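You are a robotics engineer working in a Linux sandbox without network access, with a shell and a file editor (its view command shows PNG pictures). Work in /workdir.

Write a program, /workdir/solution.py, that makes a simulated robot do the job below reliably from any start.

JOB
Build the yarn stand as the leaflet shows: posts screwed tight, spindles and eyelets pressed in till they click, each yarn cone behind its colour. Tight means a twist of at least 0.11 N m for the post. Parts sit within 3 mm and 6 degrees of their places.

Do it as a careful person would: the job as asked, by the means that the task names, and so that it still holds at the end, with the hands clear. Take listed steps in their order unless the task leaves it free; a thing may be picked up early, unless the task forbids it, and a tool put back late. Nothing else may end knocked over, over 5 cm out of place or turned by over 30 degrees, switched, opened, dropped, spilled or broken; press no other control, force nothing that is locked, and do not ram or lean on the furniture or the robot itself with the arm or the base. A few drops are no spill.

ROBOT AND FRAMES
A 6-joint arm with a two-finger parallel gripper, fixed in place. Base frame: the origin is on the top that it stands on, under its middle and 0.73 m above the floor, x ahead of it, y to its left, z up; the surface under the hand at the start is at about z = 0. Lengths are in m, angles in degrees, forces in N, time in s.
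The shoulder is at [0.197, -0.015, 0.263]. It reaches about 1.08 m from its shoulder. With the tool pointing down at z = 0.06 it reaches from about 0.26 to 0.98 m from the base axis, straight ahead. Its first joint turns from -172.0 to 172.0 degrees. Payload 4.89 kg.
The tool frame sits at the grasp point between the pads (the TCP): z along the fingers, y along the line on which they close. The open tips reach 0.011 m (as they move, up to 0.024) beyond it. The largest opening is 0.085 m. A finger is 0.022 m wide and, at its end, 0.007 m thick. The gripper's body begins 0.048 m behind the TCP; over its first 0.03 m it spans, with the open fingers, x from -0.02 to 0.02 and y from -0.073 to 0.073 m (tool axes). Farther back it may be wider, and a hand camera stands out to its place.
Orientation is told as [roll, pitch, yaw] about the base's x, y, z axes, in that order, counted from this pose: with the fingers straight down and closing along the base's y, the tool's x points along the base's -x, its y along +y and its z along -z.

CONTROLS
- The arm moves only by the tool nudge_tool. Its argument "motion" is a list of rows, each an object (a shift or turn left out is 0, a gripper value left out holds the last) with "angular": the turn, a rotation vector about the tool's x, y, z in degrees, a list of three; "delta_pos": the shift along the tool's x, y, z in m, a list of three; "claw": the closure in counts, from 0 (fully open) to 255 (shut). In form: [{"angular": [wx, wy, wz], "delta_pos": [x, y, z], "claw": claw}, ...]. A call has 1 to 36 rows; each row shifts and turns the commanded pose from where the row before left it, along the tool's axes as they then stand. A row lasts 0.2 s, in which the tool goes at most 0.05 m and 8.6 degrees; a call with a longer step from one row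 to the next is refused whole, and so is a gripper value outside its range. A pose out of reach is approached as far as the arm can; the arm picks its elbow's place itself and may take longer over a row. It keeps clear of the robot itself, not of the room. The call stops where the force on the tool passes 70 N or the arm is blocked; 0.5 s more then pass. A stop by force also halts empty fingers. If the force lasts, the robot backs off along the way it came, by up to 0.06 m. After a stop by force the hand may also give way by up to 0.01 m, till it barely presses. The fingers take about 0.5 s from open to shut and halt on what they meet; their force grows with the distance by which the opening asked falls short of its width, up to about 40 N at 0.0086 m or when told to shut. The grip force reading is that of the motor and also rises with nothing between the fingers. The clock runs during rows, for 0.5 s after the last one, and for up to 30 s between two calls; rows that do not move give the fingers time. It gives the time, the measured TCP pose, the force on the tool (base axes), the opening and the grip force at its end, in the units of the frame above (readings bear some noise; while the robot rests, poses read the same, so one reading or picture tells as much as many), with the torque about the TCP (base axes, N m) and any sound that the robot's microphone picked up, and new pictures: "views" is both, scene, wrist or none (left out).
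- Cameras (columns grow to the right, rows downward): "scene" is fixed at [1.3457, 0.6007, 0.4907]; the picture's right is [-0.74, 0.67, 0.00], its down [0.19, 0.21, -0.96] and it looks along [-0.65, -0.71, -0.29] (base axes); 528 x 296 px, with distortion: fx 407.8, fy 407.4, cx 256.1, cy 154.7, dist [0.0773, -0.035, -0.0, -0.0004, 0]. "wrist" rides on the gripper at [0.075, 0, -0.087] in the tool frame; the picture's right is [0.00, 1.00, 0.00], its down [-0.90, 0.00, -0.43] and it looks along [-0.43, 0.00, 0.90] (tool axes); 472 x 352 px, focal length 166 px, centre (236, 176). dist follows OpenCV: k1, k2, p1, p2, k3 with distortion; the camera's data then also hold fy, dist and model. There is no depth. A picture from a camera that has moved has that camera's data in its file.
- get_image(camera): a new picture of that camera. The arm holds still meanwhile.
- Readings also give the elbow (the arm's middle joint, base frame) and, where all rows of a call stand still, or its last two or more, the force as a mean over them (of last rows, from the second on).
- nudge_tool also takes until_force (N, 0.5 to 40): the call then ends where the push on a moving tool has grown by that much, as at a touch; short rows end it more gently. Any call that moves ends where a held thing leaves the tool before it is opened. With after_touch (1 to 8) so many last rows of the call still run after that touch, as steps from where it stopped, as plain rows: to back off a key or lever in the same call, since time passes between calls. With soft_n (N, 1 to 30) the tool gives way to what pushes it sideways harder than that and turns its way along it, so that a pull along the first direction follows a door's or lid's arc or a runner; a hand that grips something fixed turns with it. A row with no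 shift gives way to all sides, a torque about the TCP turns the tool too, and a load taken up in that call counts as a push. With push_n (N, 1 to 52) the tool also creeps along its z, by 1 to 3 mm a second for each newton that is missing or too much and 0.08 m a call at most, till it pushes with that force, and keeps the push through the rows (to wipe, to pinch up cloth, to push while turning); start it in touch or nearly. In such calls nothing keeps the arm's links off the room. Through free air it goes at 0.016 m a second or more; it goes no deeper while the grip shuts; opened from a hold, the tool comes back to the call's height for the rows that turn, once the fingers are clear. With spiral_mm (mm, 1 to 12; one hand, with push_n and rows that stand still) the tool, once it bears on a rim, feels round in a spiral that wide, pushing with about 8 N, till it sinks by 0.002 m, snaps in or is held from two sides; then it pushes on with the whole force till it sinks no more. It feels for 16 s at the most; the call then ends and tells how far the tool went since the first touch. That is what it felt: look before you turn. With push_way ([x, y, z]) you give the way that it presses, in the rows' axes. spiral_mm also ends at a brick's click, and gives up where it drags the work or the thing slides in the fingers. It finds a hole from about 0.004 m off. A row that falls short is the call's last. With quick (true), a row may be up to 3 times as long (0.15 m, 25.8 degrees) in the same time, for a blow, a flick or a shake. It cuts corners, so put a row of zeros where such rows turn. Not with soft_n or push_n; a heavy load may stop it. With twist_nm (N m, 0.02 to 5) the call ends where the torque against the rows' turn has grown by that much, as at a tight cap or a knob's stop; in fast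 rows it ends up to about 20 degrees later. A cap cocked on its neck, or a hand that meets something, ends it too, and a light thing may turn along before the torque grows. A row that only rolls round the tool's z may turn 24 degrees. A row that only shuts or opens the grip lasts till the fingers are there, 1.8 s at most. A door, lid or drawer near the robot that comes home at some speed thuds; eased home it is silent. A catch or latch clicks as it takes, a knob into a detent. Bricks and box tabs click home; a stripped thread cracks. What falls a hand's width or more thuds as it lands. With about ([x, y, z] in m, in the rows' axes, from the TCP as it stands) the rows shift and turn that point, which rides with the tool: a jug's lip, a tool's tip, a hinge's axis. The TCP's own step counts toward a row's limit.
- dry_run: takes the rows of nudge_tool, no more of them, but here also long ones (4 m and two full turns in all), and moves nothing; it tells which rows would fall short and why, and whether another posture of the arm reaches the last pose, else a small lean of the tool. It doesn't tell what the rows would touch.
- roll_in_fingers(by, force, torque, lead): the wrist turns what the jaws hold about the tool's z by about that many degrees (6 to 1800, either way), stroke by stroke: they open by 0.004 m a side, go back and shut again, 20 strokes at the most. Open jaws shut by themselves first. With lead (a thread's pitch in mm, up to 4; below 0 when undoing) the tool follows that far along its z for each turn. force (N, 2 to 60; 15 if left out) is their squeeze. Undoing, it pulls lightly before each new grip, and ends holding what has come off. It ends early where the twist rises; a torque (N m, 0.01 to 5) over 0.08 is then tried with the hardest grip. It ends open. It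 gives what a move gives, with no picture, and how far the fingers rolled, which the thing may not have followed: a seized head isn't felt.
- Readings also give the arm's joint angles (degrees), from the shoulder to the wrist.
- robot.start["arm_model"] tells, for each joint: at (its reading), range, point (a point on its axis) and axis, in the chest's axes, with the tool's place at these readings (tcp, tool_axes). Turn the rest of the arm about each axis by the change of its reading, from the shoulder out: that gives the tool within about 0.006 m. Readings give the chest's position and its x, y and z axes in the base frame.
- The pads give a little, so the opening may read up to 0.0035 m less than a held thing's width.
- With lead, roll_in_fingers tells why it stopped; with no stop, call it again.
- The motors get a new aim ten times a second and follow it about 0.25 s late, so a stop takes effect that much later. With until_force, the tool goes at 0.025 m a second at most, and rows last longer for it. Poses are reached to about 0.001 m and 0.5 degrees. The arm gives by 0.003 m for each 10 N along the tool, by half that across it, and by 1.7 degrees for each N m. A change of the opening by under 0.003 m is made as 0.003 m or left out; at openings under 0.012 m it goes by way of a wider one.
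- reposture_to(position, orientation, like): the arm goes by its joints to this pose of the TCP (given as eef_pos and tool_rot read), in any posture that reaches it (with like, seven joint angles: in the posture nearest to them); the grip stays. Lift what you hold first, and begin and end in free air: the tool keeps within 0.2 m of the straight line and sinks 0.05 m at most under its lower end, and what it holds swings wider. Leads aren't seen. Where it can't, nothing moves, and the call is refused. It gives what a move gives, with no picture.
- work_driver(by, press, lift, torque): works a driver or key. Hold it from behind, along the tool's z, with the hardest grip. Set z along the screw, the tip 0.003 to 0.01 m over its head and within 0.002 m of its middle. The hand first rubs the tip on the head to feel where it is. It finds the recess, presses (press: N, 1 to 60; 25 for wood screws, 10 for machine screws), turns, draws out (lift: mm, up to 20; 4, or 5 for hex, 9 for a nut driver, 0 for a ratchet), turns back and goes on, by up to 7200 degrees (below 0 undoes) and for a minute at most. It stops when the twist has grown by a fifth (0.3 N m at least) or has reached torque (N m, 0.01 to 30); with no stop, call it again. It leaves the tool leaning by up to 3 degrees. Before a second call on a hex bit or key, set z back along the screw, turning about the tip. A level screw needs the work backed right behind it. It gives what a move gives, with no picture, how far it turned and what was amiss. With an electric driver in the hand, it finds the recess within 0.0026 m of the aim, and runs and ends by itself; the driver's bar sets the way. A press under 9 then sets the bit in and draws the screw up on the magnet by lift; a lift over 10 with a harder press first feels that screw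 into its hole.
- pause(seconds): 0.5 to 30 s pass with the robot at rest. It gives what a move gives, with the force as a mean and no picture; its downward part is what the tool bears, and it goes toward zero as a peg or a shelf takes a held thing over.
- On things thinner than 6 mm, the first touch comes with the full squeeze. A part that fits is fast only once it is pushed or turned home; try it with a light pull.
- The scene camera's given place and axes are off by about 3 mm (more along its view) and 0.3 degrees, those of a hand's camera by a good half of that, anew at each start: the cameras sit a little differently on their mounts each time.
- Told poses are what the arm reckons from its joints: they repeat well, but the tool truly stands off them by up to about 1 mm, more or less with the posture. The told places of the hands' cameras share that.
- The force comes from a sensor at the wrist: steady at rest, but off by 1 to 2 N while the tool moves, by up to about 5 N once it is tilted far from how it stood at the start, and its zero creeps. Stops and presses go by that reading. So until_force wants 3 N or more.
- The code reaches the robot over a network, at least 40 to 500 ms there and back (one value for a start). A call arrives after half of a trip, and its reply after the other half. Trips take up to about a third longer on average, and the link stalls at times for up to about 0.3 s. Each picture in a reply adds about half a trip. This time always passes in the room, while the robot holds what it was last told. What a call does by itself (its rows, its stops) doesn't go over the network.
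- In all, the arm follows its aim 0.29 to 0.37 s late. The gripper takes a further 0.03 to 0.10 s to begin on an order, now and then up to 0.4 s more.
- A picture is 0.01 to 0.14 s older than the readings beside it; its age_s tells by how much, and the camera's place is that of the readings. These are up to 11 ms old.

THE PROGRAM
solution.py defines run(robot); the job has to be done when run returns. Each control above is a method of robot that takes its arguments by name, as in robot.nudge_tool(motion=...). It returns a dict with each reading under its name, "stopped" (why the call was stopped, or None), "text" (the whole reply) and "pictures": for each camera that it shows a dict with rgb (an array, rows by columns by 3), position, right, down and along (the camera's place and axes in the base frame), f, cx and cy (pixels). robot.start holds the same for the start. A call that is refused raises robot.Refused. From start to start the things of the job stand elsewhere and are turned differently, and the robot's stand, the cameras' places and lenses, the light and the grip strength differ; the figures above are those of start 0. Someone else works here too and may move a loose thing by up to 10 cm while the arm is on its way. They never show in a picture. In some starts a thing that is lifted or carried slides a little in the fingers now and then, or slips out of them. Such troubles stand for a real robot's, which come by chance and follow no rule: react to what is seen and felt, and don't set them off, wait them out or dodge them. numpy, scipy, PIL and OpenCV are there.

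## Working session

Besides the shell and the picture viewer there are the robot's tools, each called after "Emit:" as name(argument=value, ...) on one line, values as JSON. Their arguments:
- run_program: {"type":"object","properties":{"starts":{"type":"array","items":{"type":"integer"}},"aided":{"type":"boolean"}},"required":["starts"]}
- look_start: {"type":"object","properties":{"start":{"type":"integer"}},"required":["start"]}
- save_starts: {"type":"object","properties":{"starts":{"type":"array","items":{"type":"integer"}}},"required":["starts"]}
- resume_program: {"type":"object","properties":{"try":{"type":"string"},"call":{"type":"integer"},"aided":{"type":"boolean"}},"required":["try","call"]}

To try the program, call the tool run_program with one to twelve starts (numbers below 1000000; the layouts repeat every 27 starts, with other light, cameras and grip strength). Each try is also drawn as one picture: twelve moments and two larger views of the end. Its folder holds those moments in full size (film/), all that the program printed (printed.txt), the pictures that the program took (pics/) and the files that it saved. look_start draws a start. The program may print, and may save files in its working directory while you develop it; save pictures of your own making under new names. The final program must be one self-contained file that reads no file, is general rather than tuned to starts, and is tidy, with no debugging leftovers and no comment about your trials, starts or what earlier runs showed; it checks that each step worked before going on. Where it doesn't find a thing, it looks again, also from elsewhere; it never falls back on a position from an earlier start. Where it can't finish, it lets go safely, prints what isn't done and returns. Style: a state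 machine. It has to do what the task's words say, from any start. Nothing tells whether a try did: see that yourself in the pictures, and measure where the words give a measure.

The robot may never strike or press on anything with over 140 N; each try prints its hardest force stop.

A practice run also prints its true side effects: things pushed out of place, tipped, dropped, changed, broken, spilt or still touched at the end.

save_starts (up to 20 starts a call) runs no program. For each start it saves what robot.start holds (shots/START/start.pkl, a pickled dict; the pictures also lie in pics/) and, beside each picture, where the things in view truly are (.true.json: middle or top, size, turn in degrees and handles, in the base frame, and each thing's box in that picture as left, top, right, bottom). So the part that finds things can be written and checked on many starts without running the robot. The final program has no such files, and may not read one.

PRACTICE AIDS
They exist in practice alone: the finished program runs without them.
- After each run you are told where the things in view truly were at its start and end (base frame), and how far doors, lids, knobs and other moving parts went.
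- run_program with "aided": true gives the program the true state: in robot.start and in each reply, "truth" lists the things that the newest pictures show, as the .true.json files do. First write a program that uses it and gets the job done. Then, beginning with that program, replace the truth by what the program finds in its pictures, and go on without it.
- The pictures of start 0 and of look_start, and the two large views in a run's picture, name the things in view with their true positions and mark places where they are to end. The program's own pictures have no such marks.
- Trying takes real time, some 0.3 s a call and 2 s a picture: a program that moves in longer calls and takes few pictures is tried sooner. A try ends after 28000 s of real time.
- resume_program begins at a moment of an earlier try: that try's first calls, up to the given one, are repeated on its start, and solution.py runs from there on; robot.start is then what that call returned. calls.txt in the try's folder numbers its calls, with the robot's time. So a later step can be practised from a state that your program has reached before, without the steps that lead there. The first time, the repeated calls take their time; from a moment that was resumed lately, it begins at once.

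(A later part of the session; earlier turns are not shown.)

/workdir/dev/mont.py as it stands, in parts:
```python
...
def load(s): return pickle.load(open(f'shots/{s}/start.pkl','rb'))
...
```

```bash
cd /workdir; grep -E "==|guide|eyelet" dev/truths.txt | sed -n 52,200p | cut -c1-150; grep holder dev/truths.txt | sed -n 18,40p
```

```text
== 17 [0.4375, -0.082, 0.3177] [0.0, -0.1, 0.0] [0.4417 1.3923 0.6016] 165.6 [0.06, 0.0, 0.0] [-0.0003, 0.0001, 0.2629]
    eyelet [([0.739, 0.442, 0.02], -135.0, 0)] [0.022, 0.022, 0.019]
    guide bar [([0.289, 0.171, 0.007], -153.0, 0)] [0.37, 0.03, 0.014]
== 18 [0.4429, -0.4608, 0.2966] [0.1, -0.1, 0.0] [ 1.4622 -0.1055  0.3689] 165.6 [0.06, 0.0, 0.0] [-0.0001, 0.0002, 0.263]
    eyelet [([0.985, -0.21, 0.02], -180.0, 0)] [0.022, 0.022, 0.019]
    guide bar [([0.635, -0.207, 0.015], -180.0, 0)] [0.37, 0.03, 0.014]
== 19 [0.2354, -0.4843, 0.3246] [0.1, 0.0, 0.0] [1.4717 0.5206 0.546 ] 165.6 [0.06, 0.0, 0.0] [-0.0001, -0.0, 0.2628]
    eyelet [([0.935, -0.21, 0.02], -180.0, 0)] [0.022, 0.022, 0.019]
    guide bar [([0.585, -0.207, 0.015], -180.0, 0)] [0.37, 0.03, 0.014]
== 20 [0.5124, -0.3331, 0.2921] [0.0, 0.0, -0.1] [1.5193 0.5246 0.4314] 165.6 [0.06, 0.0, 0.0] [-0.0001, -0.0001, 0.2631]
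    eyelet [([0.935, -0.21, 0.02], -180.0, 0)] [0.022, 0.022, 0.019]
    guide bar [([0.585, -0.207, 0.015], -180.0, 0)] [0.37, 0.03, 0.014]
== 21 [0.4296, -0.1054, 0.2758] [-0.1, 0.0, 0.1] [1.1724 0.5907 0.4305] 165.6 [0.06, 0.0, 0.0] [0.0001, 0.0001, 0.2631]
    eyelet [([0.885, -0.16, 0.02], -180.0, 0)] [0.022, 0.022, 0.019]
    guide bar [([0.642, -0.007, 0.007], -166.0, 0)] [0.37, 0.03, 0.014]
== 22 [0.2526, -0.5304, 0.3089] [-0.1, 0.0, 0.0] [1.3366 0.2697 0.3273] 165.6 [0.06, 0.0, 0.0] [0.0, 0.0, 0.2631]
    eyelet [([0.985, -0.16, 0.02], -180.0, 0)] [0.022, 0.022, 0.019]
    guide bar [([0.635, -0.157, 0.015], -180.0, 0)] [0.37, 0.03, 0.014]
== 23 [0.5106, -0.335, 0.3525] [0.0, 0.0, 0.0] [1.2671 0.1386 0.4971] 165.6 [0.06, 0.0, 0.0] [0.0001, 0.0, 0.2629]
    eyelet [([0.835, -0.21, 0.02], -180.0, 0), ([0.795, -0.21, 0.02], 180.0, 0), ([0.755, -0.21, 0.02], 180.0, 0)] [0.022, 0.022, 0.019]
    guide bar [([0.485, -0.207, 0.015], -180.0, 0)] [0.37, 0.03, 0.014]
== 24 [0.5741, -0.0365, 0.3332] [0.0, 0.0, 0.0] [1.3068 0.3495 0.3732] 165.6 [0.06, 0.0, 0.0] [0.0001, -0.0001, 0.2631]
    eyelet [([0.985, -0.21, 0.02], -180.0, 0)] [0.022, 0.022, 0.019]
    guide bar [([0.635, -0.207, 0.015], -180.0, 0)] [0.37, 0.03, 0.014]
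== 25 [0.4901, -0.0848, 0.3203] [0.0, 0.0, 0.0] [1.6231 0.214  0.6894] 165.6 [0.06, 0.0, 0.0] [-0.0, -0.0, 0.2631]
    eyelet [([0.985, -0.21, 0.02], -180.0, 0)] [0.022, 0.022, 0.019]
    guide bar [([0.602, -0.23, 0.015], 180.0, 0)] [0.37, 0.03, 0.014]
== 26 [0.3203, -0.2891, 0.3117] [0.0, 0.0, 0.0] [1.8266 0.1736 0.5165] 165.6 [0.06, 0.0, 0.0] [-0.0, -0.0, 0.2631]
    eyelet [([0.985, -0.16, 0.02], -180.0, 0)] [0.022, 0.022, 0.019]
    guide bar [([0.635, -0.157, 0.015], -180.0, 0)] [0.37, 0.03, 0.014]
== 27 [0.4092, -0.2906, 0.3527] [0.0, 0.1, 0.1] [1.5713 0.191  0.6669] 165.6 [0.06, 0.0, 0.0] [-0.0003, -0.0001, 0.2629]
    eyelet [([0.885, -0.21, 0.02], -180.0, 0)] [0.022, 0.022, 0.019]
    guide bar [([0.535, -0.207, 0.015], -180.0, 0)] [0.37, 0.03, 0.014]
== 28 [0.4855, -0.1094, 0.29] [0.1, 0.0, -0.2] [1.3439 0.3164 0.3957] 165.6 [0.06, 0.0, 0.0] [-0.0001, 0.0001, 0.263]
    eyelet [([0.985, -0.16, 0.02], -180.0, 0)] [0.022, 0.022, 0.019]
    guide bar [([0.635, -0.157, 0.015], -180.0, 0)] [0.37, 0.03, 0.014]
== 29 [0.3569, -0.3846, 0.2993] [0.0, -0.1, 0.0] [1.2418 0.4912 0.4046] 165.6 [0.06, 0.0, 0.0] [-0.0, 0.0, 0.263]
    eyelet [([0.935, -0.21, 0.02], -180.0, 0)] [0.022, 0.022, 0.019]
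    guide bar [([0.585, -0.207, 0.015], -180.0, 0)] [0.37, 0.03, 0.014]
== 30 [0.4693, -0.3503, 0.2815] [0.0, 0.0, 0.0] [1.2191 0.3201 0.5119] 165.6 [0.06, 0.0, 0.0] [-0.0, 0.0, 0.2631]
    eyelet [([0.985, -0.21, 0.02], -180.0, 0)] [0.022, 0.022, 0.019]
    guide bar [([0.635, -0.207, 0.015], -180.0, 0)] [0.37, 0.03, 0.014]
== 54 [0.2572, -0.3769, 0.2893] [0.1, 0.0, 0.0] [1.2459 0.1712 0.4735] 165.6 [0.06, 0.0, 0.0] [-0.0, -0.0, 0.2631]
    eyelet [([0.885, -0.21, 0.02], -180.0, 0)] [0.022, 0.022, 0.019]
    guide bar [([0.535, -0.207, 0.015], -180.0, 0)] [0.37, 0.03, 0.014]
    cone holder [([0.665, 0.03, 0.027], 125.0, 0), ([0.274, -0.129, 0.023], 106.0, 13), ([0.578, -0.292, 0.019], 42.0, 0), ([0.357, -0.321, 0.019], 80.0, 0)] [0.044, 0.044, 0.038]
    cone holder [([0.481, -0.411, 0.027], -167.0, 0), ([0.478, -0.082, 0.019], -5.0, 0), ([0.383, -0.35, 0.027], -128.0, 0), ([0.277, -0.304, 0.027], 157.0, 0)] [0.044, 0.044, 0.038]
    cone holder [([0.268, -0.539, 0.019], -37.0, 0), ([0.181, -0.263, 0.019], 176.0, 0), ([0.178, -0.408, 0.019], -26.0, 0), ([0.329, -0.151, 0.024], -111.0, 17)] [0.044, 0.044, 0.038]
    cone holder [([0.276, -0.619, 0.019], 48.0, 0), ([0.2, -0.345, 0.023], 105.0, 13), ([0.279, -0.439, 0.027], -170.0, 0), ([0.475, -0.455, 0.027], -89.0, 0)] [0.044, 0.044, 0.038]
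    cone holder [([0.375, -0.059, 0.019], -43.0, 0), ([0.116, -0.406, 0.019], -63.0, 0), ([0.372, -0.168, 0.027], 132.0, 0), ([0.171, -0.229, 0.027], -101.0, 0)] [0.044, 0.044, 0.038]
    cone holder [([0.518, -0.399, 0.027], -89.0, 0), ([0.408, -0.034, 0.019], 89.0, 0), ([0.18, -0.344, 0.019], 92.0, 0), ([0.346, -0.523, 0.019], -81.0, 0)] [0.044, 0.044, 0.038]
    cone holder [([0.396, -0.43, 0.027], -124.0, 0), ([0.169, -0.421, 0.027], -80.0, 0)] [0.044, 0.044, 0.038]
    cone holder [([0.497, -0.44, 0.027], -144.0, 0), ([0.282, -0.413, 0.027], 9.0, 0), ([0.36, -0.59, 0.019], -174.0, 0), ([0.228, -0.55, 0.019], 26.0, 0)] [0.044, 0.044, 0.038]
    cone holder [([0.32, -0.366, 0.027], 176.0, 0), ([0.209, -0.321, 0.019], 29.0, 0), ([0.209, -0.411, 0.019], 76.0, 0), ([0.354, -0.581, 0.019], -119.0, 0)] [0.044, 0.044, 0.038]
    cone holder [([0.538, -0.379, 0.027], 80.0, 0), ([0.192, -0.348, 0.019], -82.0, 0), ([0.499, -0.026, 0.019], 174.0, 0), ([0.181, -0.195, 0.019], -19.0, 0)] [0.044, 0.044, 0.038]
    cone holder [([0.254, -0.407, 0.027], -146.0, 0), ([0.058, -0.396, 0.019], 51.0, 0), ([0.259, -0.544, 0.019], 170.0, 0), ([0.176, -0.277, 0.027], 94.0, 0)] [0.044, 0.044, 0.038]
    cone holder [([0.398, -0.115, 0.027], 112.0, 0), ([0.227, -0.378, 0.019], -134.0, 0), ([0.312, -0.532, 0.019], 88.0, 0), ([0.33, -0.328, 0.027], -109.0, 0)] [0.044, 0.044, 0.038]
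    cone holder [([0.44, -0.047, 0.019], -45.0, 0), ([0.478, -0.422, 0.027], 127.0, 0), ([0.317, -0.343, 0.027], 173.0, 0), ([0.344, -0.444, 0.027], -25.0, 0)] [0.044, 0.044, 0.038]
    cone holder [([0.238, -0.416, 0.019], -124.0, 0), ([0.482, -0.137, 0.019], 2.0, 0), ([0.377, -0.55, 0.019], 106.0, 0), ([0.385, -0.467, 0.027], -177.0, 0)] [0.044, 0.044, 0.038]
    cone holder [([0.254, -0.407, 0.027], -146.0, 0), ([0.058, -0.396, 0.019], 51.0, 0), ([0.259, -0.544, 0.019], 170.0, 0), ([0.176, -0.277, 0.027], 94.0, 0)] [0.044, 0.044, 0.038]
```

View /workdir/dev/m0.png

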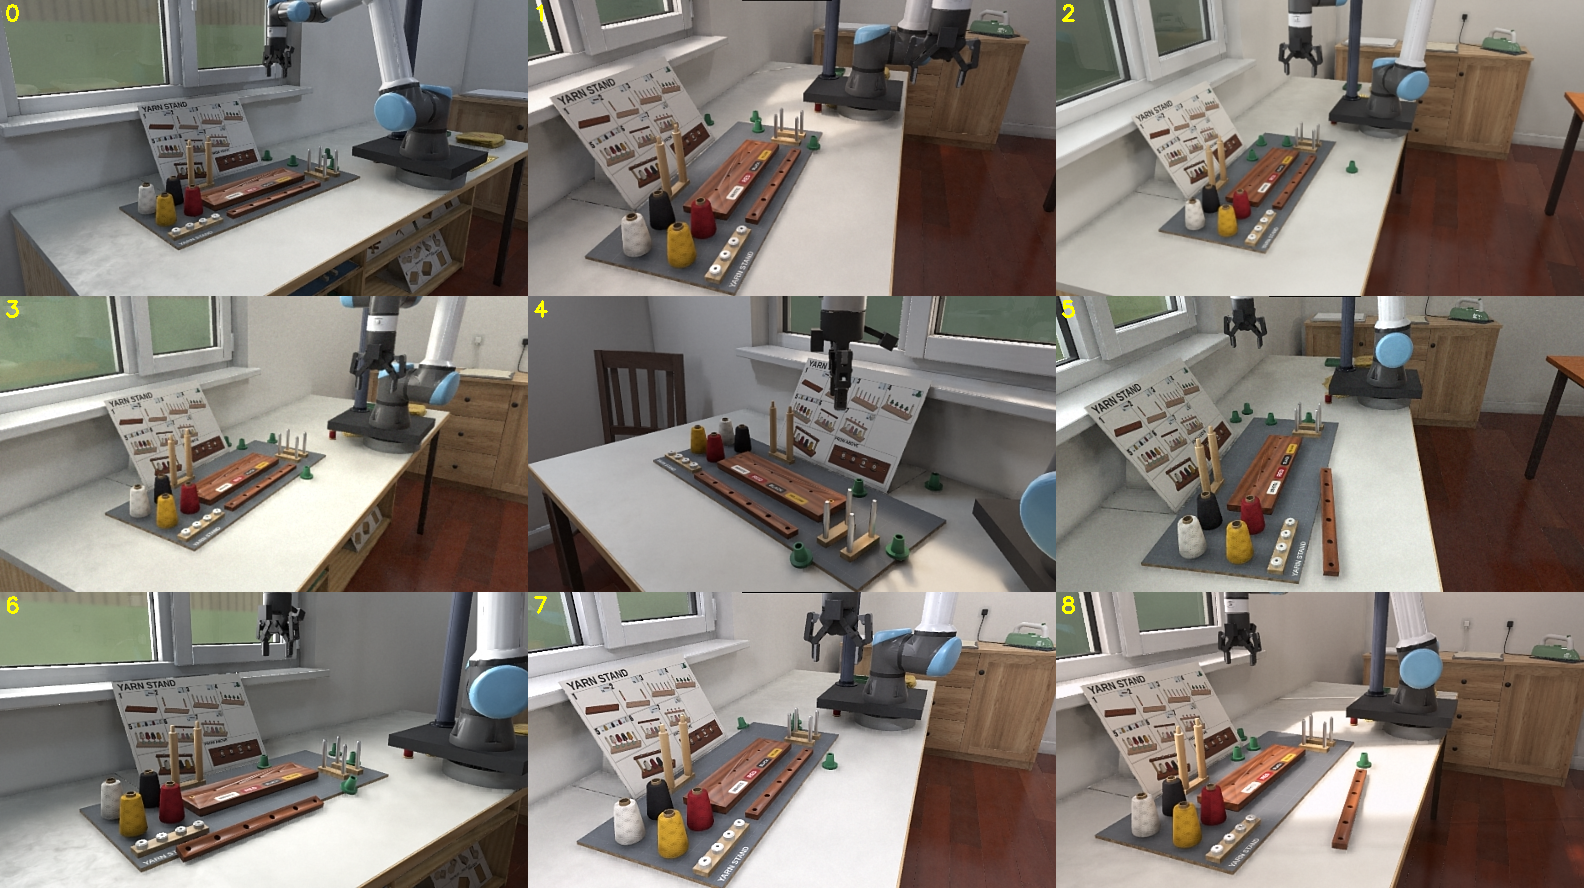

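View /workdir/dev/m1.png

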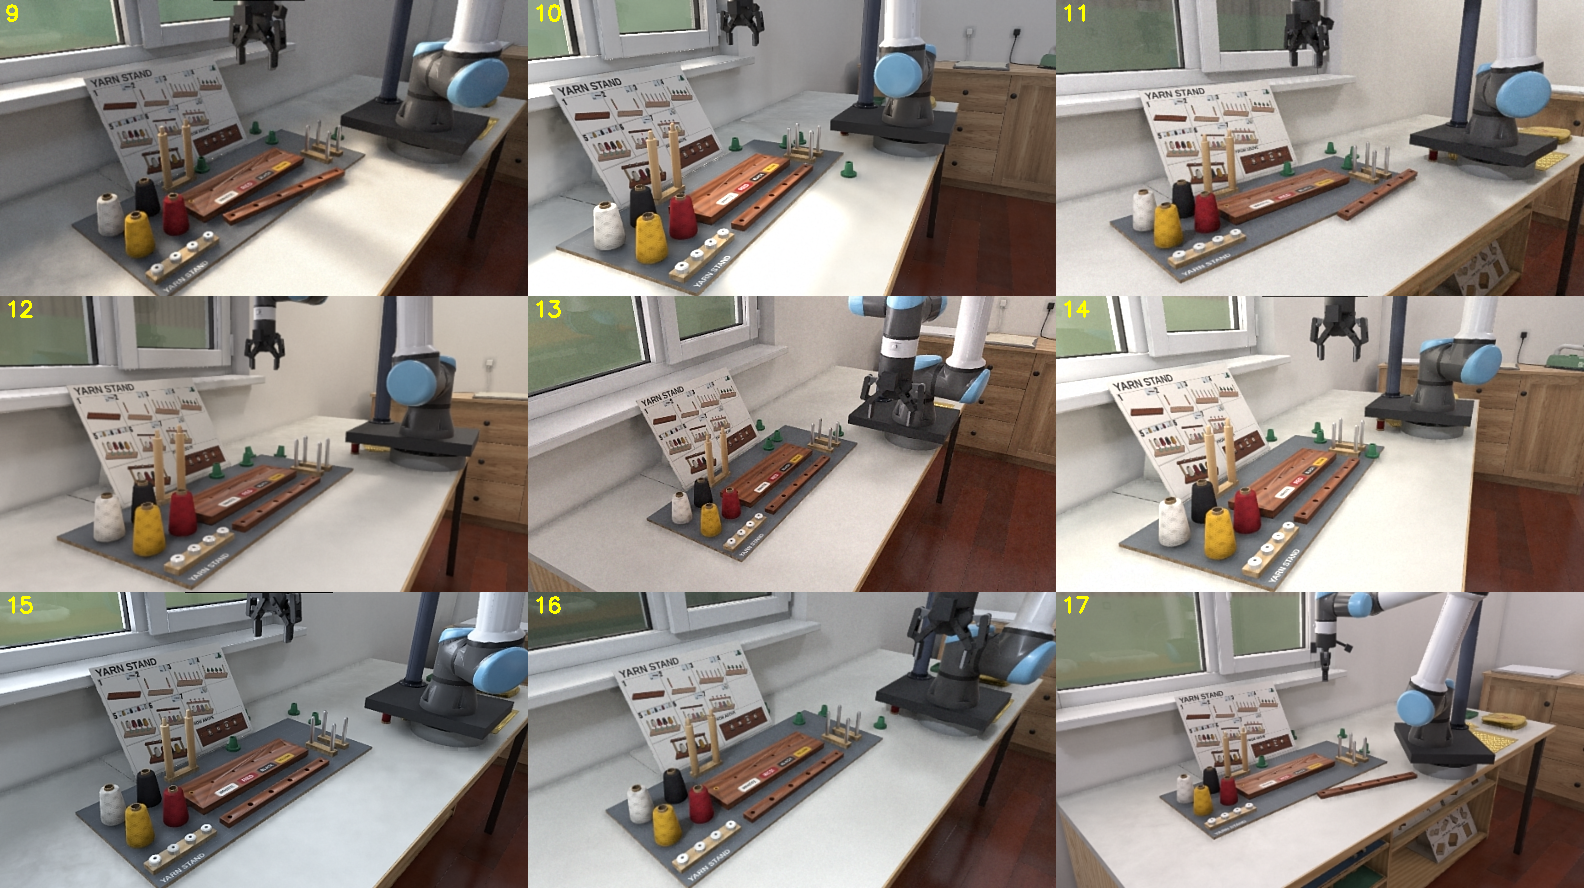

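View /workdir/dev/m2.png

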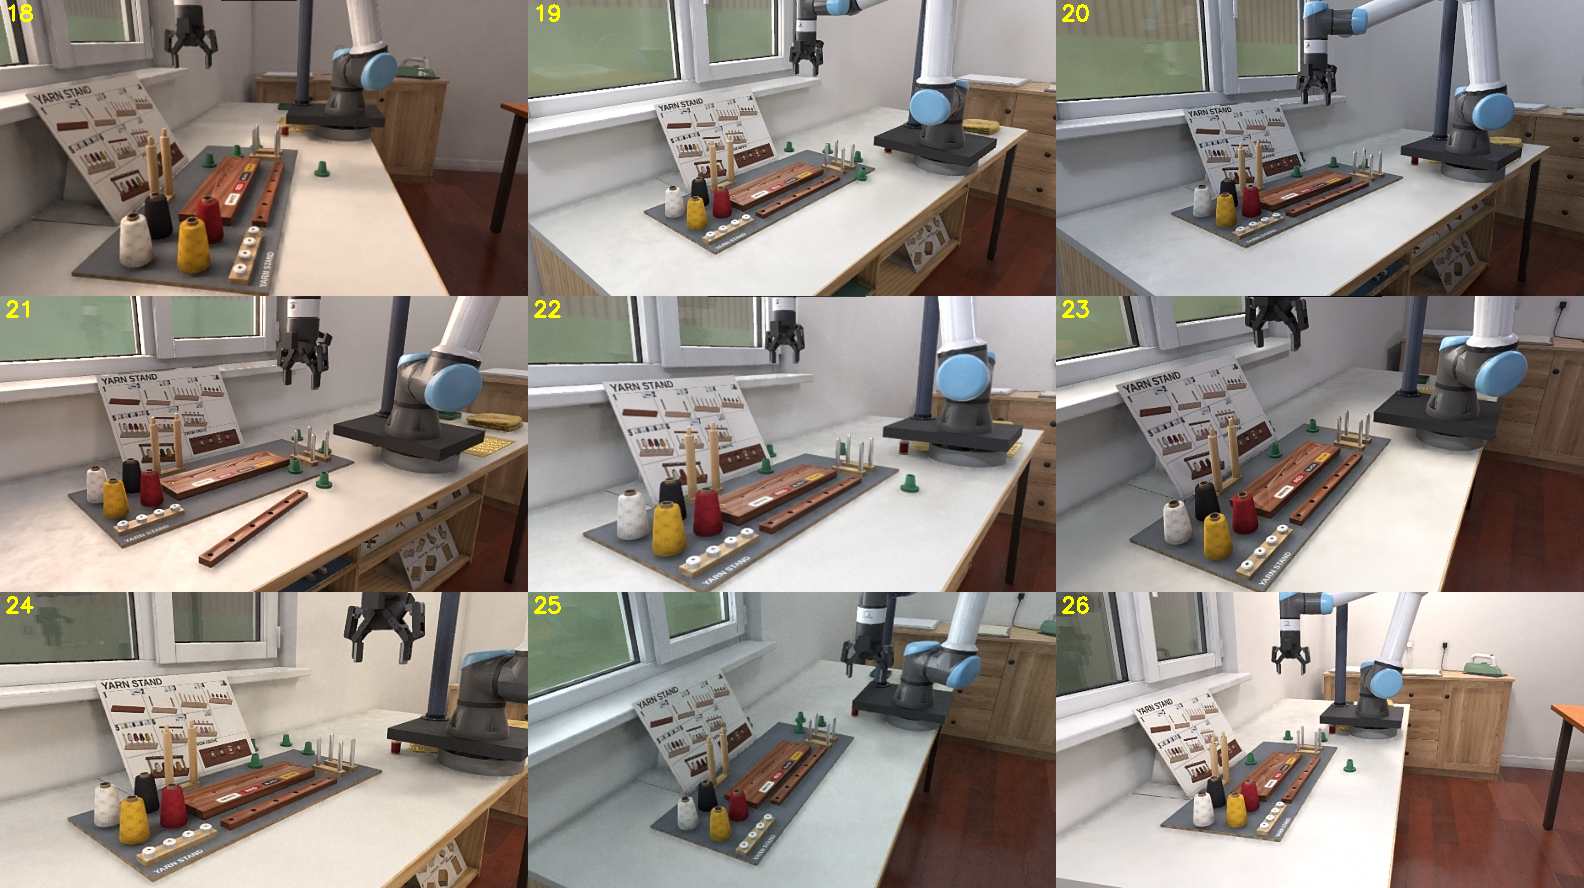

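```bash
cd /workdir; cat > dev/base.py <<'E'
import numpy as np, cv2, pickle, time
from scipy.spatial.transform import Rotation as Rot

R0 = np.diag([-1.0, 1.0, -1.0])
def rpy(r, p, y):
    return Rot.from_euler('xyz', [r, p, y], degrees=True).as_matrix() @ R0

class Arm:
    def __init__(self, robot):
        self.robot = robot
        self.n = 0
        self.take(robot.start)
    def take(self, r):
        self.r = r
        self.p = np.array(r['eef_pos'], float)
        self.R = rpy(*r['tool_rot'])
        return r
    def rows(self, p, R, step=0.045, turn=8.0):
        d = np.asarray(p, float) - self.p
        w = Rot.from_matrix(self.R.T @ R).as_rotvec()
        n = int(max(1, np.ceil(np.linalg.norm(d) / step), np.ceil(np.degrees(np.linalg.norm(w)) / turn)))
        out = []
        for i in range(n):
            Ri = self.R @ Rot.from_rotvec(w * i / n).as_matrix()
            out.append({'delta_pos': (Ri.T @ d / n).tolist(), 'angular': np.degrees(w / n).tolist()})
        return out
    def nudge(self, rows, **k):
        r = self.take(self.robot.nudge_tool(motion=rows, **k))
        return r
    def go(self, p, R=None, claw=None, step=0.045, turn=8.0, **k):
        R = self.R if R is None else R
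        rows = self.rows(p, R, step, turn)
        if claw is not None: rows[0]['claw'] = claw
        while rows:
            r = self.nudge(rows[:36], **k); rows = rows[36:]
            if r['stopped']: break
        return r
    def show(self, tag=''):
        r = self.r
        print(tag, 't', r['time'], 'p', r['eef_pos'], r['tool_rot'], 'F', r['wrist_force'], 'T', r['ft_torque'], 'op', r['opening'], r['grasp_force'], 'stop', r['stopped'], 'j', r['joint angles'])
    def snap(self, name, cam='wrist'):
        r = self.robot.get_image(camera=cam)
        pic = r['pictures'][cam]
        pickle.dump({'pic': pic, 'p': self.p, 'R': self.R, 'truth': r.get('truth'), 'op': self.r['opening']}, open(f'{name}.pkl', 'wb'))
        return pic
E
cat > dev/e1.py <<'E'
def run(robot):
    a = Arm(robot)
    print(robot.start.get('truth'))
    a.go([0.3, -0.4, 0.36], rpy(0,0,0)); a.show()
    print(a.r['text']); print(a.r.keys())
    a.go([0.535, -0.33, 0.33], rpy(0,0,-90)); a.show(); a.snap('top')
    for i,(x,y,z) in enumerate([(0.535,-0.42,0.30),(0.62,-0.47,0.30),(0.535,-0.47,0.30),(0.45,-0.47,0.30),(0.45,-0.43,0.22),(0.535,-0.43,0.22)]):
        a.go([x,y,z], rpy(0,0,-90)); a.show(); a.snap(f'leaf{i}')
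    a.go([0.535, -0.33, 0.33], rpy(0,0,-90))
    for i,(x,y,z) in enumerate([(0.535,-0.33,0.14),(0.45,-0.33,0.10),(0.62,-0.30,0.12),(0.535,-0.24,0.1),(0.535,-0.24,0.2),(0.82,-0.24,0.2),(0.82,-0.22,0.07),(0.82,-0.24,0.2),(0.265,-0.3,0.2)]):
        a.go([x,y,z], rpy(0,0,-90)); a.show(); a.snap(f'kit{i}')
    r = robot.dry_run(motion=[{'delta_pos':[0,0.8,0]}]); print(r)
E
cat dev/base.py dev/e1.py > solution.py
```

```text
(no output)
```

Emit:
run_program(starts=[0], aided=true)

```text
start 0: the program ran to its end; ended at 33 s after 35 calls; force stops 0; side effects: none; picture: runs/004_start0/film.png
truly, at the start (base frame, m): cone holder middle [0.254, -0.407, 0.027], turned -146.0 degrees; yarn cone middle [0.865, -0.392, 0.051], turned -180.0 degrees; cone holder middle [0.058, -0.396, 0.019], turned 51.0 degrees; yarn cone middle [0.78, -0.292, 0.051], turned -180.0 degrees; cone holder middle [0.259, -0.544, 0.019], turned 170.0 degrees; yarn cone middle [0.78, -0.392, 0.051], turned -180.0 degrees; cone holder middle [0.176, -0.277, 0.027], turned 94.0 degrees; yarn cone middle [0.865, -0.292, 0.051], turned -180.0 degrees; guide bar middle [0.535, -0.207, 0.015], turned -180.0 degrees; post middle [0.69, -0.437, 0.095], turned -180.0 degrees; post middle [0.62, -0.437, 0.095], turned -180.0 degrees; cone spindle middle [0.295, -0.222, 0.057], turned -180.0 degrees; cone spindle middle [0.295, -0.292, 0.057], turned -180.0 degrees; cone spindle middle [0.235, -0.222, 0.057], turned -180.0 degrees; cone spindle middle [0.235, -0.292, 0.057], turned -180.0 degrees; eyelet middle [0.885, -0.21, 0.02], turned -180.0 degrees
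truly, at the end (base frame, m): cone holder middle [0.254, -0.407, 0.027], turned -146.0 degrees; yarn cone middle [0.865, -0.392, 0.051], turned -180.0 degrees; cone holder middle [0.058, -0.396, 0.019], turned 51.0 degrees; yarn cone middle [0.78, -0.292, 0.051], turned -180.0 degrees; cone holder middle [0.259, -0.544, 0.019], turned 170.0 degrees; yarn cone middle [0.78, -0.392, 0.051], turned -180.0 degrees; cone holder middle [0.176, -0.277, 0.027], turned 94.0 degrees; yarn cone middle [0.865, -0.292, 0.051], turned -180.0 degrees; guide bar middle [0.535, -0.207, 0.015], turned -180.0 degrees; post middle [0.69, -0.437, 0.095], turned -180.0 degrees; post middle [0.62, -0.437, 0.095], turned -180.0 degrees; cone spindle middle [0.295, -0.222, 0.057], turned -180.0 degrees; cone spindle middle [0.295, -0.292, 0.057], turned -180.0 degrees; cone spindle middle [0.235, -0.222, 0.057], turned -180.0 degrees; cone spindle middle [0.235, -0.292, 0.057], turned -180.0 degrees; eyelet middle [0.885, -0.21, 0.02], turned -180.0 degrees
 last pose from here)', 'would fall short': 'row 1 (row 1: joint 3 at its end (1 is at the shoulder); short by 0.149 m and 0.0 degrees; no clear posture reaches the last pose from here)', 'truth': [{'name': 'cone holder', 'centre': [0.254, -0.407, 0.027], 'size': [0.044, 0.044, 0.038], 'yaw': -146.0, 'tilt': 0, 'foot_top_z': [0.008, 0.046]}, {'name': 'yarn cone', 'centre': [0.865, -0.392, 0.051], 'size': [0.054, 0.051, 0.085], 'yaw': -180.0, 'tilt': 0, 'foot_top_z': [0.008, 0.093]}, {'name': 'cone holder', 'centre': [0.058, -0.396, 0.019], 'size': [0.044, 0.044, 0.038], 'yaw': 51.0, 'tilt': 0, 'foot_top_z': [0.0, 0.038]}, {'name': 'yarn cone', 'centre': [0.78, -0.292, 0.051], 'size': [0.054, 0.051, 0.085], 'yaw': -180.0, 'tilt': 0, 'foot_top_z':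 [0.008, 0.093]}, {'name': 'cone holder', 'centre': [0.259, -0.544, 0.019], 'size': [0.044, 0.044, 0.038], 'yaw': 170.0, 'tilt': 0, 'foot_top_z': [0.0, 0.038]}, {'name': 'yarn cone', 'centre': [0.78, -0.392, 0.051], 'size': [0.054, 0.051, 0.085], 'yaw': -180.0, 'tilt': 0, 'foot_top_z': [0.008, 0.093]}, {'name': 'cone holder', 'centre': [0.176, -0.277, 0.027], 'size': [0.044, 0.044, 0.038], 'yaw': 94.0, 'tilt': 0, 'foot_top_z': [0.008, 0.046]}, {'name': 'yarn cone', 'centre': [0.865, -0.292, 0.051], 'size': [0.054, 0.051, 0.085], 'yaw': -180.0, 'tilt': 0, 'foot_top_z': [0.008, 0.093]}, {'name': 'guide bar', 'centre': [0.535, -0.207, 0.015], 'size': [0.37, 0.03, 0.014], 'yaw': -180.0, 'tilt': 0, 'foot_top_z': [0.008, 0.022]}, {'name': 'post', 'centre': [0.69, -0.437, 0.095], 'size': [0.02, 0.02, 0.167], 'yaw': -180.0, 'tilt': 0, 'foot_top_z': [0.011, 0.178]}, {'name': 'post', 'centre': [0.62, -0.437, 0.095], 'size': [0.02, 0.02, 0.167], 'yaw': -180.0, 'tilt': 0, 'foot_top_z': [0.011, 0.178]}, {'name': 'cone spindle', 'centre': [0.295, -0.222, 0.057], 'size': [0.012, 0.012, 0.094], 'yaw': -180.0, 'tilt': 0, 'foot_top_z': [0.01, 0.104]}, {'name': 'cone spindle', 'centre': [0.295, -0.292, 0.057], 'size': [0.012, 0.012, 0.094], 'yaw': -180.0, 'tilt': 0, 'foot_top_z': [0.01, 0.104]}, {'name': 'cone spindle', 'centre': [0.235, -0.222, 0.057], 'size': [0.012, 0.012, 0.094], 'yaw': -180.0, 'tilt': 0, 'foot_top_z': [0.01, 0.104]}, {'name': 'cone spindle', 'centre': [0.235, -0.292, 0.057], 'size': [0.012, 0.012, 0.094], 'yaw': -180.0, 'tilt': 0, 'foot_top_z': [0.01, 0.104]}, {'name': 'eyelet', 'centre': [0.885, -0.21, 0.02], 'size': [0.022, 0.022, 0.019], 'yaw': -180.0, 'tilt': 0, 'foot_top_z': [0.01, 0.029]}], 'pictures': {}}
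```

```bash
cd /workdir; ls runs/004_start0 runs/004_start0/pics; sed -n 2,42p runs/004_start0/printed.txt | cut -c1-260; cat runs/004_start0/calls.txt | cut -c1-150 | head; cat > dev/view.py <<'E'
import sys,cv2,numpy as np,pickle
# usage: view.py out scale cols files...
out,sc,cols=sys.argv[1],float(sys.argv[2]),int(sys.argv[3])
ims=[]
for f in sys.argv[4:]:
    rot=f.endswith(':r'); f=f.replace(':r','')
    im=pickle.load(open(f,'rb'))['pic']['rgb'][:,:,::-1].copy() if f.endswith('pkl') else cv2.imread(f)
    if rot: im=im[::-1,::-1].copy()
    im=cv2.resize(im,None,fx=sc,fy=sc,interpolation=cv2.INTER_CUBIC)
    cv2.putText(im,f.split('/')[-1],(5,15),0,0.5,(0,255,255),1)
    ims.append(im)
H=max(i.shape[0] for i in ims);W=max(i.shape[1] for i in ims)
ims=[cv2.copyMakeBorder(i,0,H-i.shape[0],0,W-i.shape[1],0) for i in ims]
while len(ims)%cols: ims.append(np.zeros_like(ims[0]))
cv2.imwrite(out,np.vstack([np.hstack(ims[i:i+cols]) for i in range(0,len(ims),cols)]))
E
find . -name "leaf*"
```

```text
runs/004_start0:
calls.txt
film
film.png
kit0.pkl
kit1.pkl
kit2.pkl
kit3.pkl
kit4.pkl
kit5.pkl
kit6.pkl
kit7.pkl
kit8.pkl
leaf0.pkl
leaf1.pkl
leaf2.pkl
leaf3.pkl
leaf4.pkl
leaf5.pkl
pics
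printed.txt
solution.py
top.pkl

runs/004_start0/pics:
000_scene.json
000_scene.png
000_wrist.json
000_wrist.png
004_wrist.json
004_wrist.png
006_wrist.json
006_wrist.png
008_wrist.json
008_wrist.png
010_wrist.json
010_wrist.png
013_wrist.json
013_wrist.png
015_wrist.json
015_wrist.png
017_wrist.json
017_wrist.png
021_wrist.json
021_wrist.png
023_wrist.json
023_wrist.png
025_wrist.json
025_wrist.png
027_wrist.json
027_wrist.png
030_wrist.json
030_wrist.png
032_wrist.json
032_wrist.png
034_wrist.json
034_wrist.png
037_wrist.json
037_wrist.png
039_wrist.json
039_wrist.png
 t 2.2 p [0.3004, -0.3995, 0.36] [-0.1, 0.0, -0.1] F [-0.5, -0.3, 0.0] T [0.04, -0.08, -0.01] op 0.0851 0.1 stop None j [-75.6, -5.0, 0.0, 107.4, 102.6, 90.1, -75.6]
time: 2.2
eef_pos: [0.3004, -0.3995, 0.36]
tool_rot: [-0.1, 0.0, -0.1]
wrist_force: [-0.5, -0.3, 0.0]
ft_torque: [0.04, -0.08, -0.01]
opening: 0.0851
grasp_force: 0.1
joint angles: [-75.6, -5.0, 0.0, 107.4, 102.6, 90.1, -75.6]
elbow: [0.058, 0.0369, 0.6859]
joints allow a turn about the tool's z of: [250.0, -100.0]
chest position: [-0.0001, 0.0002, 0.2628]
chest axes: [[1.0, 0.0001, 0.0], [-0.0001, 1.0, 0.0], [0.0, 0.0, 1.0]]
dict_keys(['stopped', 'text', 'time', 'eef_pos', 'tool_rot', 'wrist_force', 'ft_torque', 'opening', 'grasp_force', 'joint angles', 'elbow', "joints allow a turn about the tool's z of", 'chest position', 'chest axes', 'truth', 'pictures'])
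 t 5.3 p [0.5348, -0.3297, 0.3303] [0.0, 0.3, -89.9] F [-0.3, -0.1, -0.3] T [0.01, -0.05, 0.01] op 0.0851 0.0 stop None j [-48.3, 11.6, 0.0, 94.2, 105.6, 89.8, 41.7]
 t 6.8 p [0.5342, -0.4204, 0.2995] [0.0, -0.1, -89.8] F [0.0, 0.2, -0.1] T [-0.03, 0.0, 0.0] op 0.0851 0.0 stop None j [-53.7, 20.1, 0.0, 87.8, 108.1, 90.1, 36.1]
 t 8.3 p [0.62, -0.4702, 0.3005] [0.0, 0.2, -90.4] F [-0.3, 0.0, -0.4] T [-0.02, -0.04, 0.0] op 0.0851 0.0 stop None j [-50.6, 33.5, 0.0, 67.4, 100.8, 89.9, 39.8]
 t 9.6 p [0.5346, -0.4705, 0.2998] [0.2, -0.2, -89.8] F [0.2, 0.2, 0.3] T [-0.03, 0.04, 0.01] op 0.0851 0.0 stop None j [-56.3, 24.6, 0.0, 81.5, 106.3, 90.0, 33.5]
 t 10.8 p [0.4504, -0.4695, 0.3002] [0.2, -0.3, -89.8] F [0.4, 0.1, -0.2] T [-0.01, 0.07, 0.0] op 0.0851 0.1 stop None j [-62.9, 16.9, 0.0, 92.1, 109.4, 90.0, 26.8]
 t 12.1 p [0.4496, -0.4292, 0.2198] [-0.5, 0.2, -90.3] F [-0.3, 0.0, 0.3] T [0.0, -0.04, 0.0] op 0.0851 0.1 stop None j [-61.0, 18.1, 0.0, 103.4, 121.0, 90.4, 29.3]
 t 13.6 p [0.5351, -0.4301, 0.2206] [-0.2, -0.1, -89.8] F [-0.3, 0.2, -0.1] T [-0.03, -0.05, 0.0] op 0.0851 0.0 stop None j [-54.1, 25.2, 0.0, 92.9, 118.1, 90.2, 35.7]
 t 17.1 p [0.5352, -0.3304, 0.14] [-0.1, 0.0, -90.3] F [-0.1, 0.3, 0.2] T [-0.05, -0.03, 0.0] op 0.0851 0.1 stop None j [-48.2, 24.6, 0.0, 108.5, 133.0, 90.1, 42.2]
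 t 18.6 p [0.4506, -0.3296, 0.0998] [0.2, 0.1, -89.8] F [0.2, 0.4, 0.5] T [-0.05, 0.03, 0.0] op 0.0851 0.1 stop None j [-55.5, 22.1, 0.0, 121.4, 143.5, 89.8, 34.3]
 t 20.4 p [0.62, -0.2998, 0.1193] [-0.1, 0.1, -89.8] F [-0.4, 0.0, 0.1] T [-0.01, -0.06, 0.0] op 0.0851 0.0 stop None j [-40.4, 32.5, 0.0, 99.1, 131.4, 90.0, 49.5]
 t 21.9 p [0.5348, -0.2398, 0.1002] [0.2, 0.0, -90.3] F [0.0, -0.2, 0.1] T [0.03, 0.01, 0.0] op 0.0851 0.0 stop None j [-41.5, 24.0, 0.0, 118.0, 142.2, 89.9, 48.8]
 t 23.4 p [0.5351, -0.2399, 0.1999] [-0.4, -0.1, -89.8] F [-0.1, 0.2, -0.2] T [-0.03, -0.01, 0.01] op 0.0851 0.0 stop None j [-41.2, 13.8, 0.0, 112.7, 126.3, 90.4, 48.6]
 t 25.7 p [0.8205, -0.2407, 0.2005] [0.0, 0.0, -90.2] F [0.1, -0.2, -0.7] T [0.01, -0.01, 0.0] op 0.0851 0.0 stop None j [-27.2, 46.9, 0.0, 59.5, 106.4, 90.0, 63.0]
 t 27.1 p [0.8202, -0.2211, 0.0706] [0.1, 0.0, -89.8] F [0.0, 0.2, 0.0] T [-0.02, -0.01, 0.0] op 0.0851 0.1 stop None j [-26.0, 53.9, 0.0, 66.9, 121.0, 89.9, 63.8]
 t 28.8 p [0.8196, -0.2392, 0.2003] [0.3, 0.0, -90.3] F [-0.1, 0.2, 0.0] T [-0.04, -0.01, 0.0] op 0.0851 0.1 stop None j [-27.2, 46.6, 0.0, 60.2, 107.0, 89.8, 63.1]
 t 32.5 p [0.2654, -0.3005, 0.2014] [0.0, -0.1, -89.7] F [0.1, 0.5, 0.0] T [-0.06, 0.02, -0.01] op 0.0851 0.0 stop None j [-77.2, -9.9, 0.0, 137.3, 127.5, 90.0, 12.5]
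{'stopped': None, 'text': 'would fall short: row 1 (row 1: joint 3 at its end (1 is at the shoulder); short by 0.149 m and 0.0 degrees; no clear posture reaches the last pose from here)', 'would fall short': 'row 1 (row 1: joint 3 at its end (1 is at the shoul
1 2.2 s nudge_tool
2 5.3 s nudge_tool
3 5.4 s get_image
4 6.8 s nudge_tool
5 6.9 s get_image
6 8.3 s nudge_tool
7 8.4 s get_image
8 9.6 s nudge_tool
9 9.7 s get_image
10 10.8 s nudge_tool
./runs/004_start0/leaf2.pkl
./runs/004_start0/leaf1.pkl
./runs/004_start0/leaf4.pkl
./runs/004_start0/leaf5.pkl
./runs/004_start0/leaf0.pkl
./runs/004_start0/leaf3.pkl
```

```bash
cd /workdir; R=runs/004_start0; python3 dev/view.py dev/v.png 2 2 $R/top.pkl:r $R/leaf1.pkl:r $R/leaf2.pkl:r $R/leaf4.pkl:r; python3 dev/view.py dev/v2.png 1.3 3 $R/kit{0,1,2,3,4,5,6,7,8}.pkl:r
```

```text
(no output)
```

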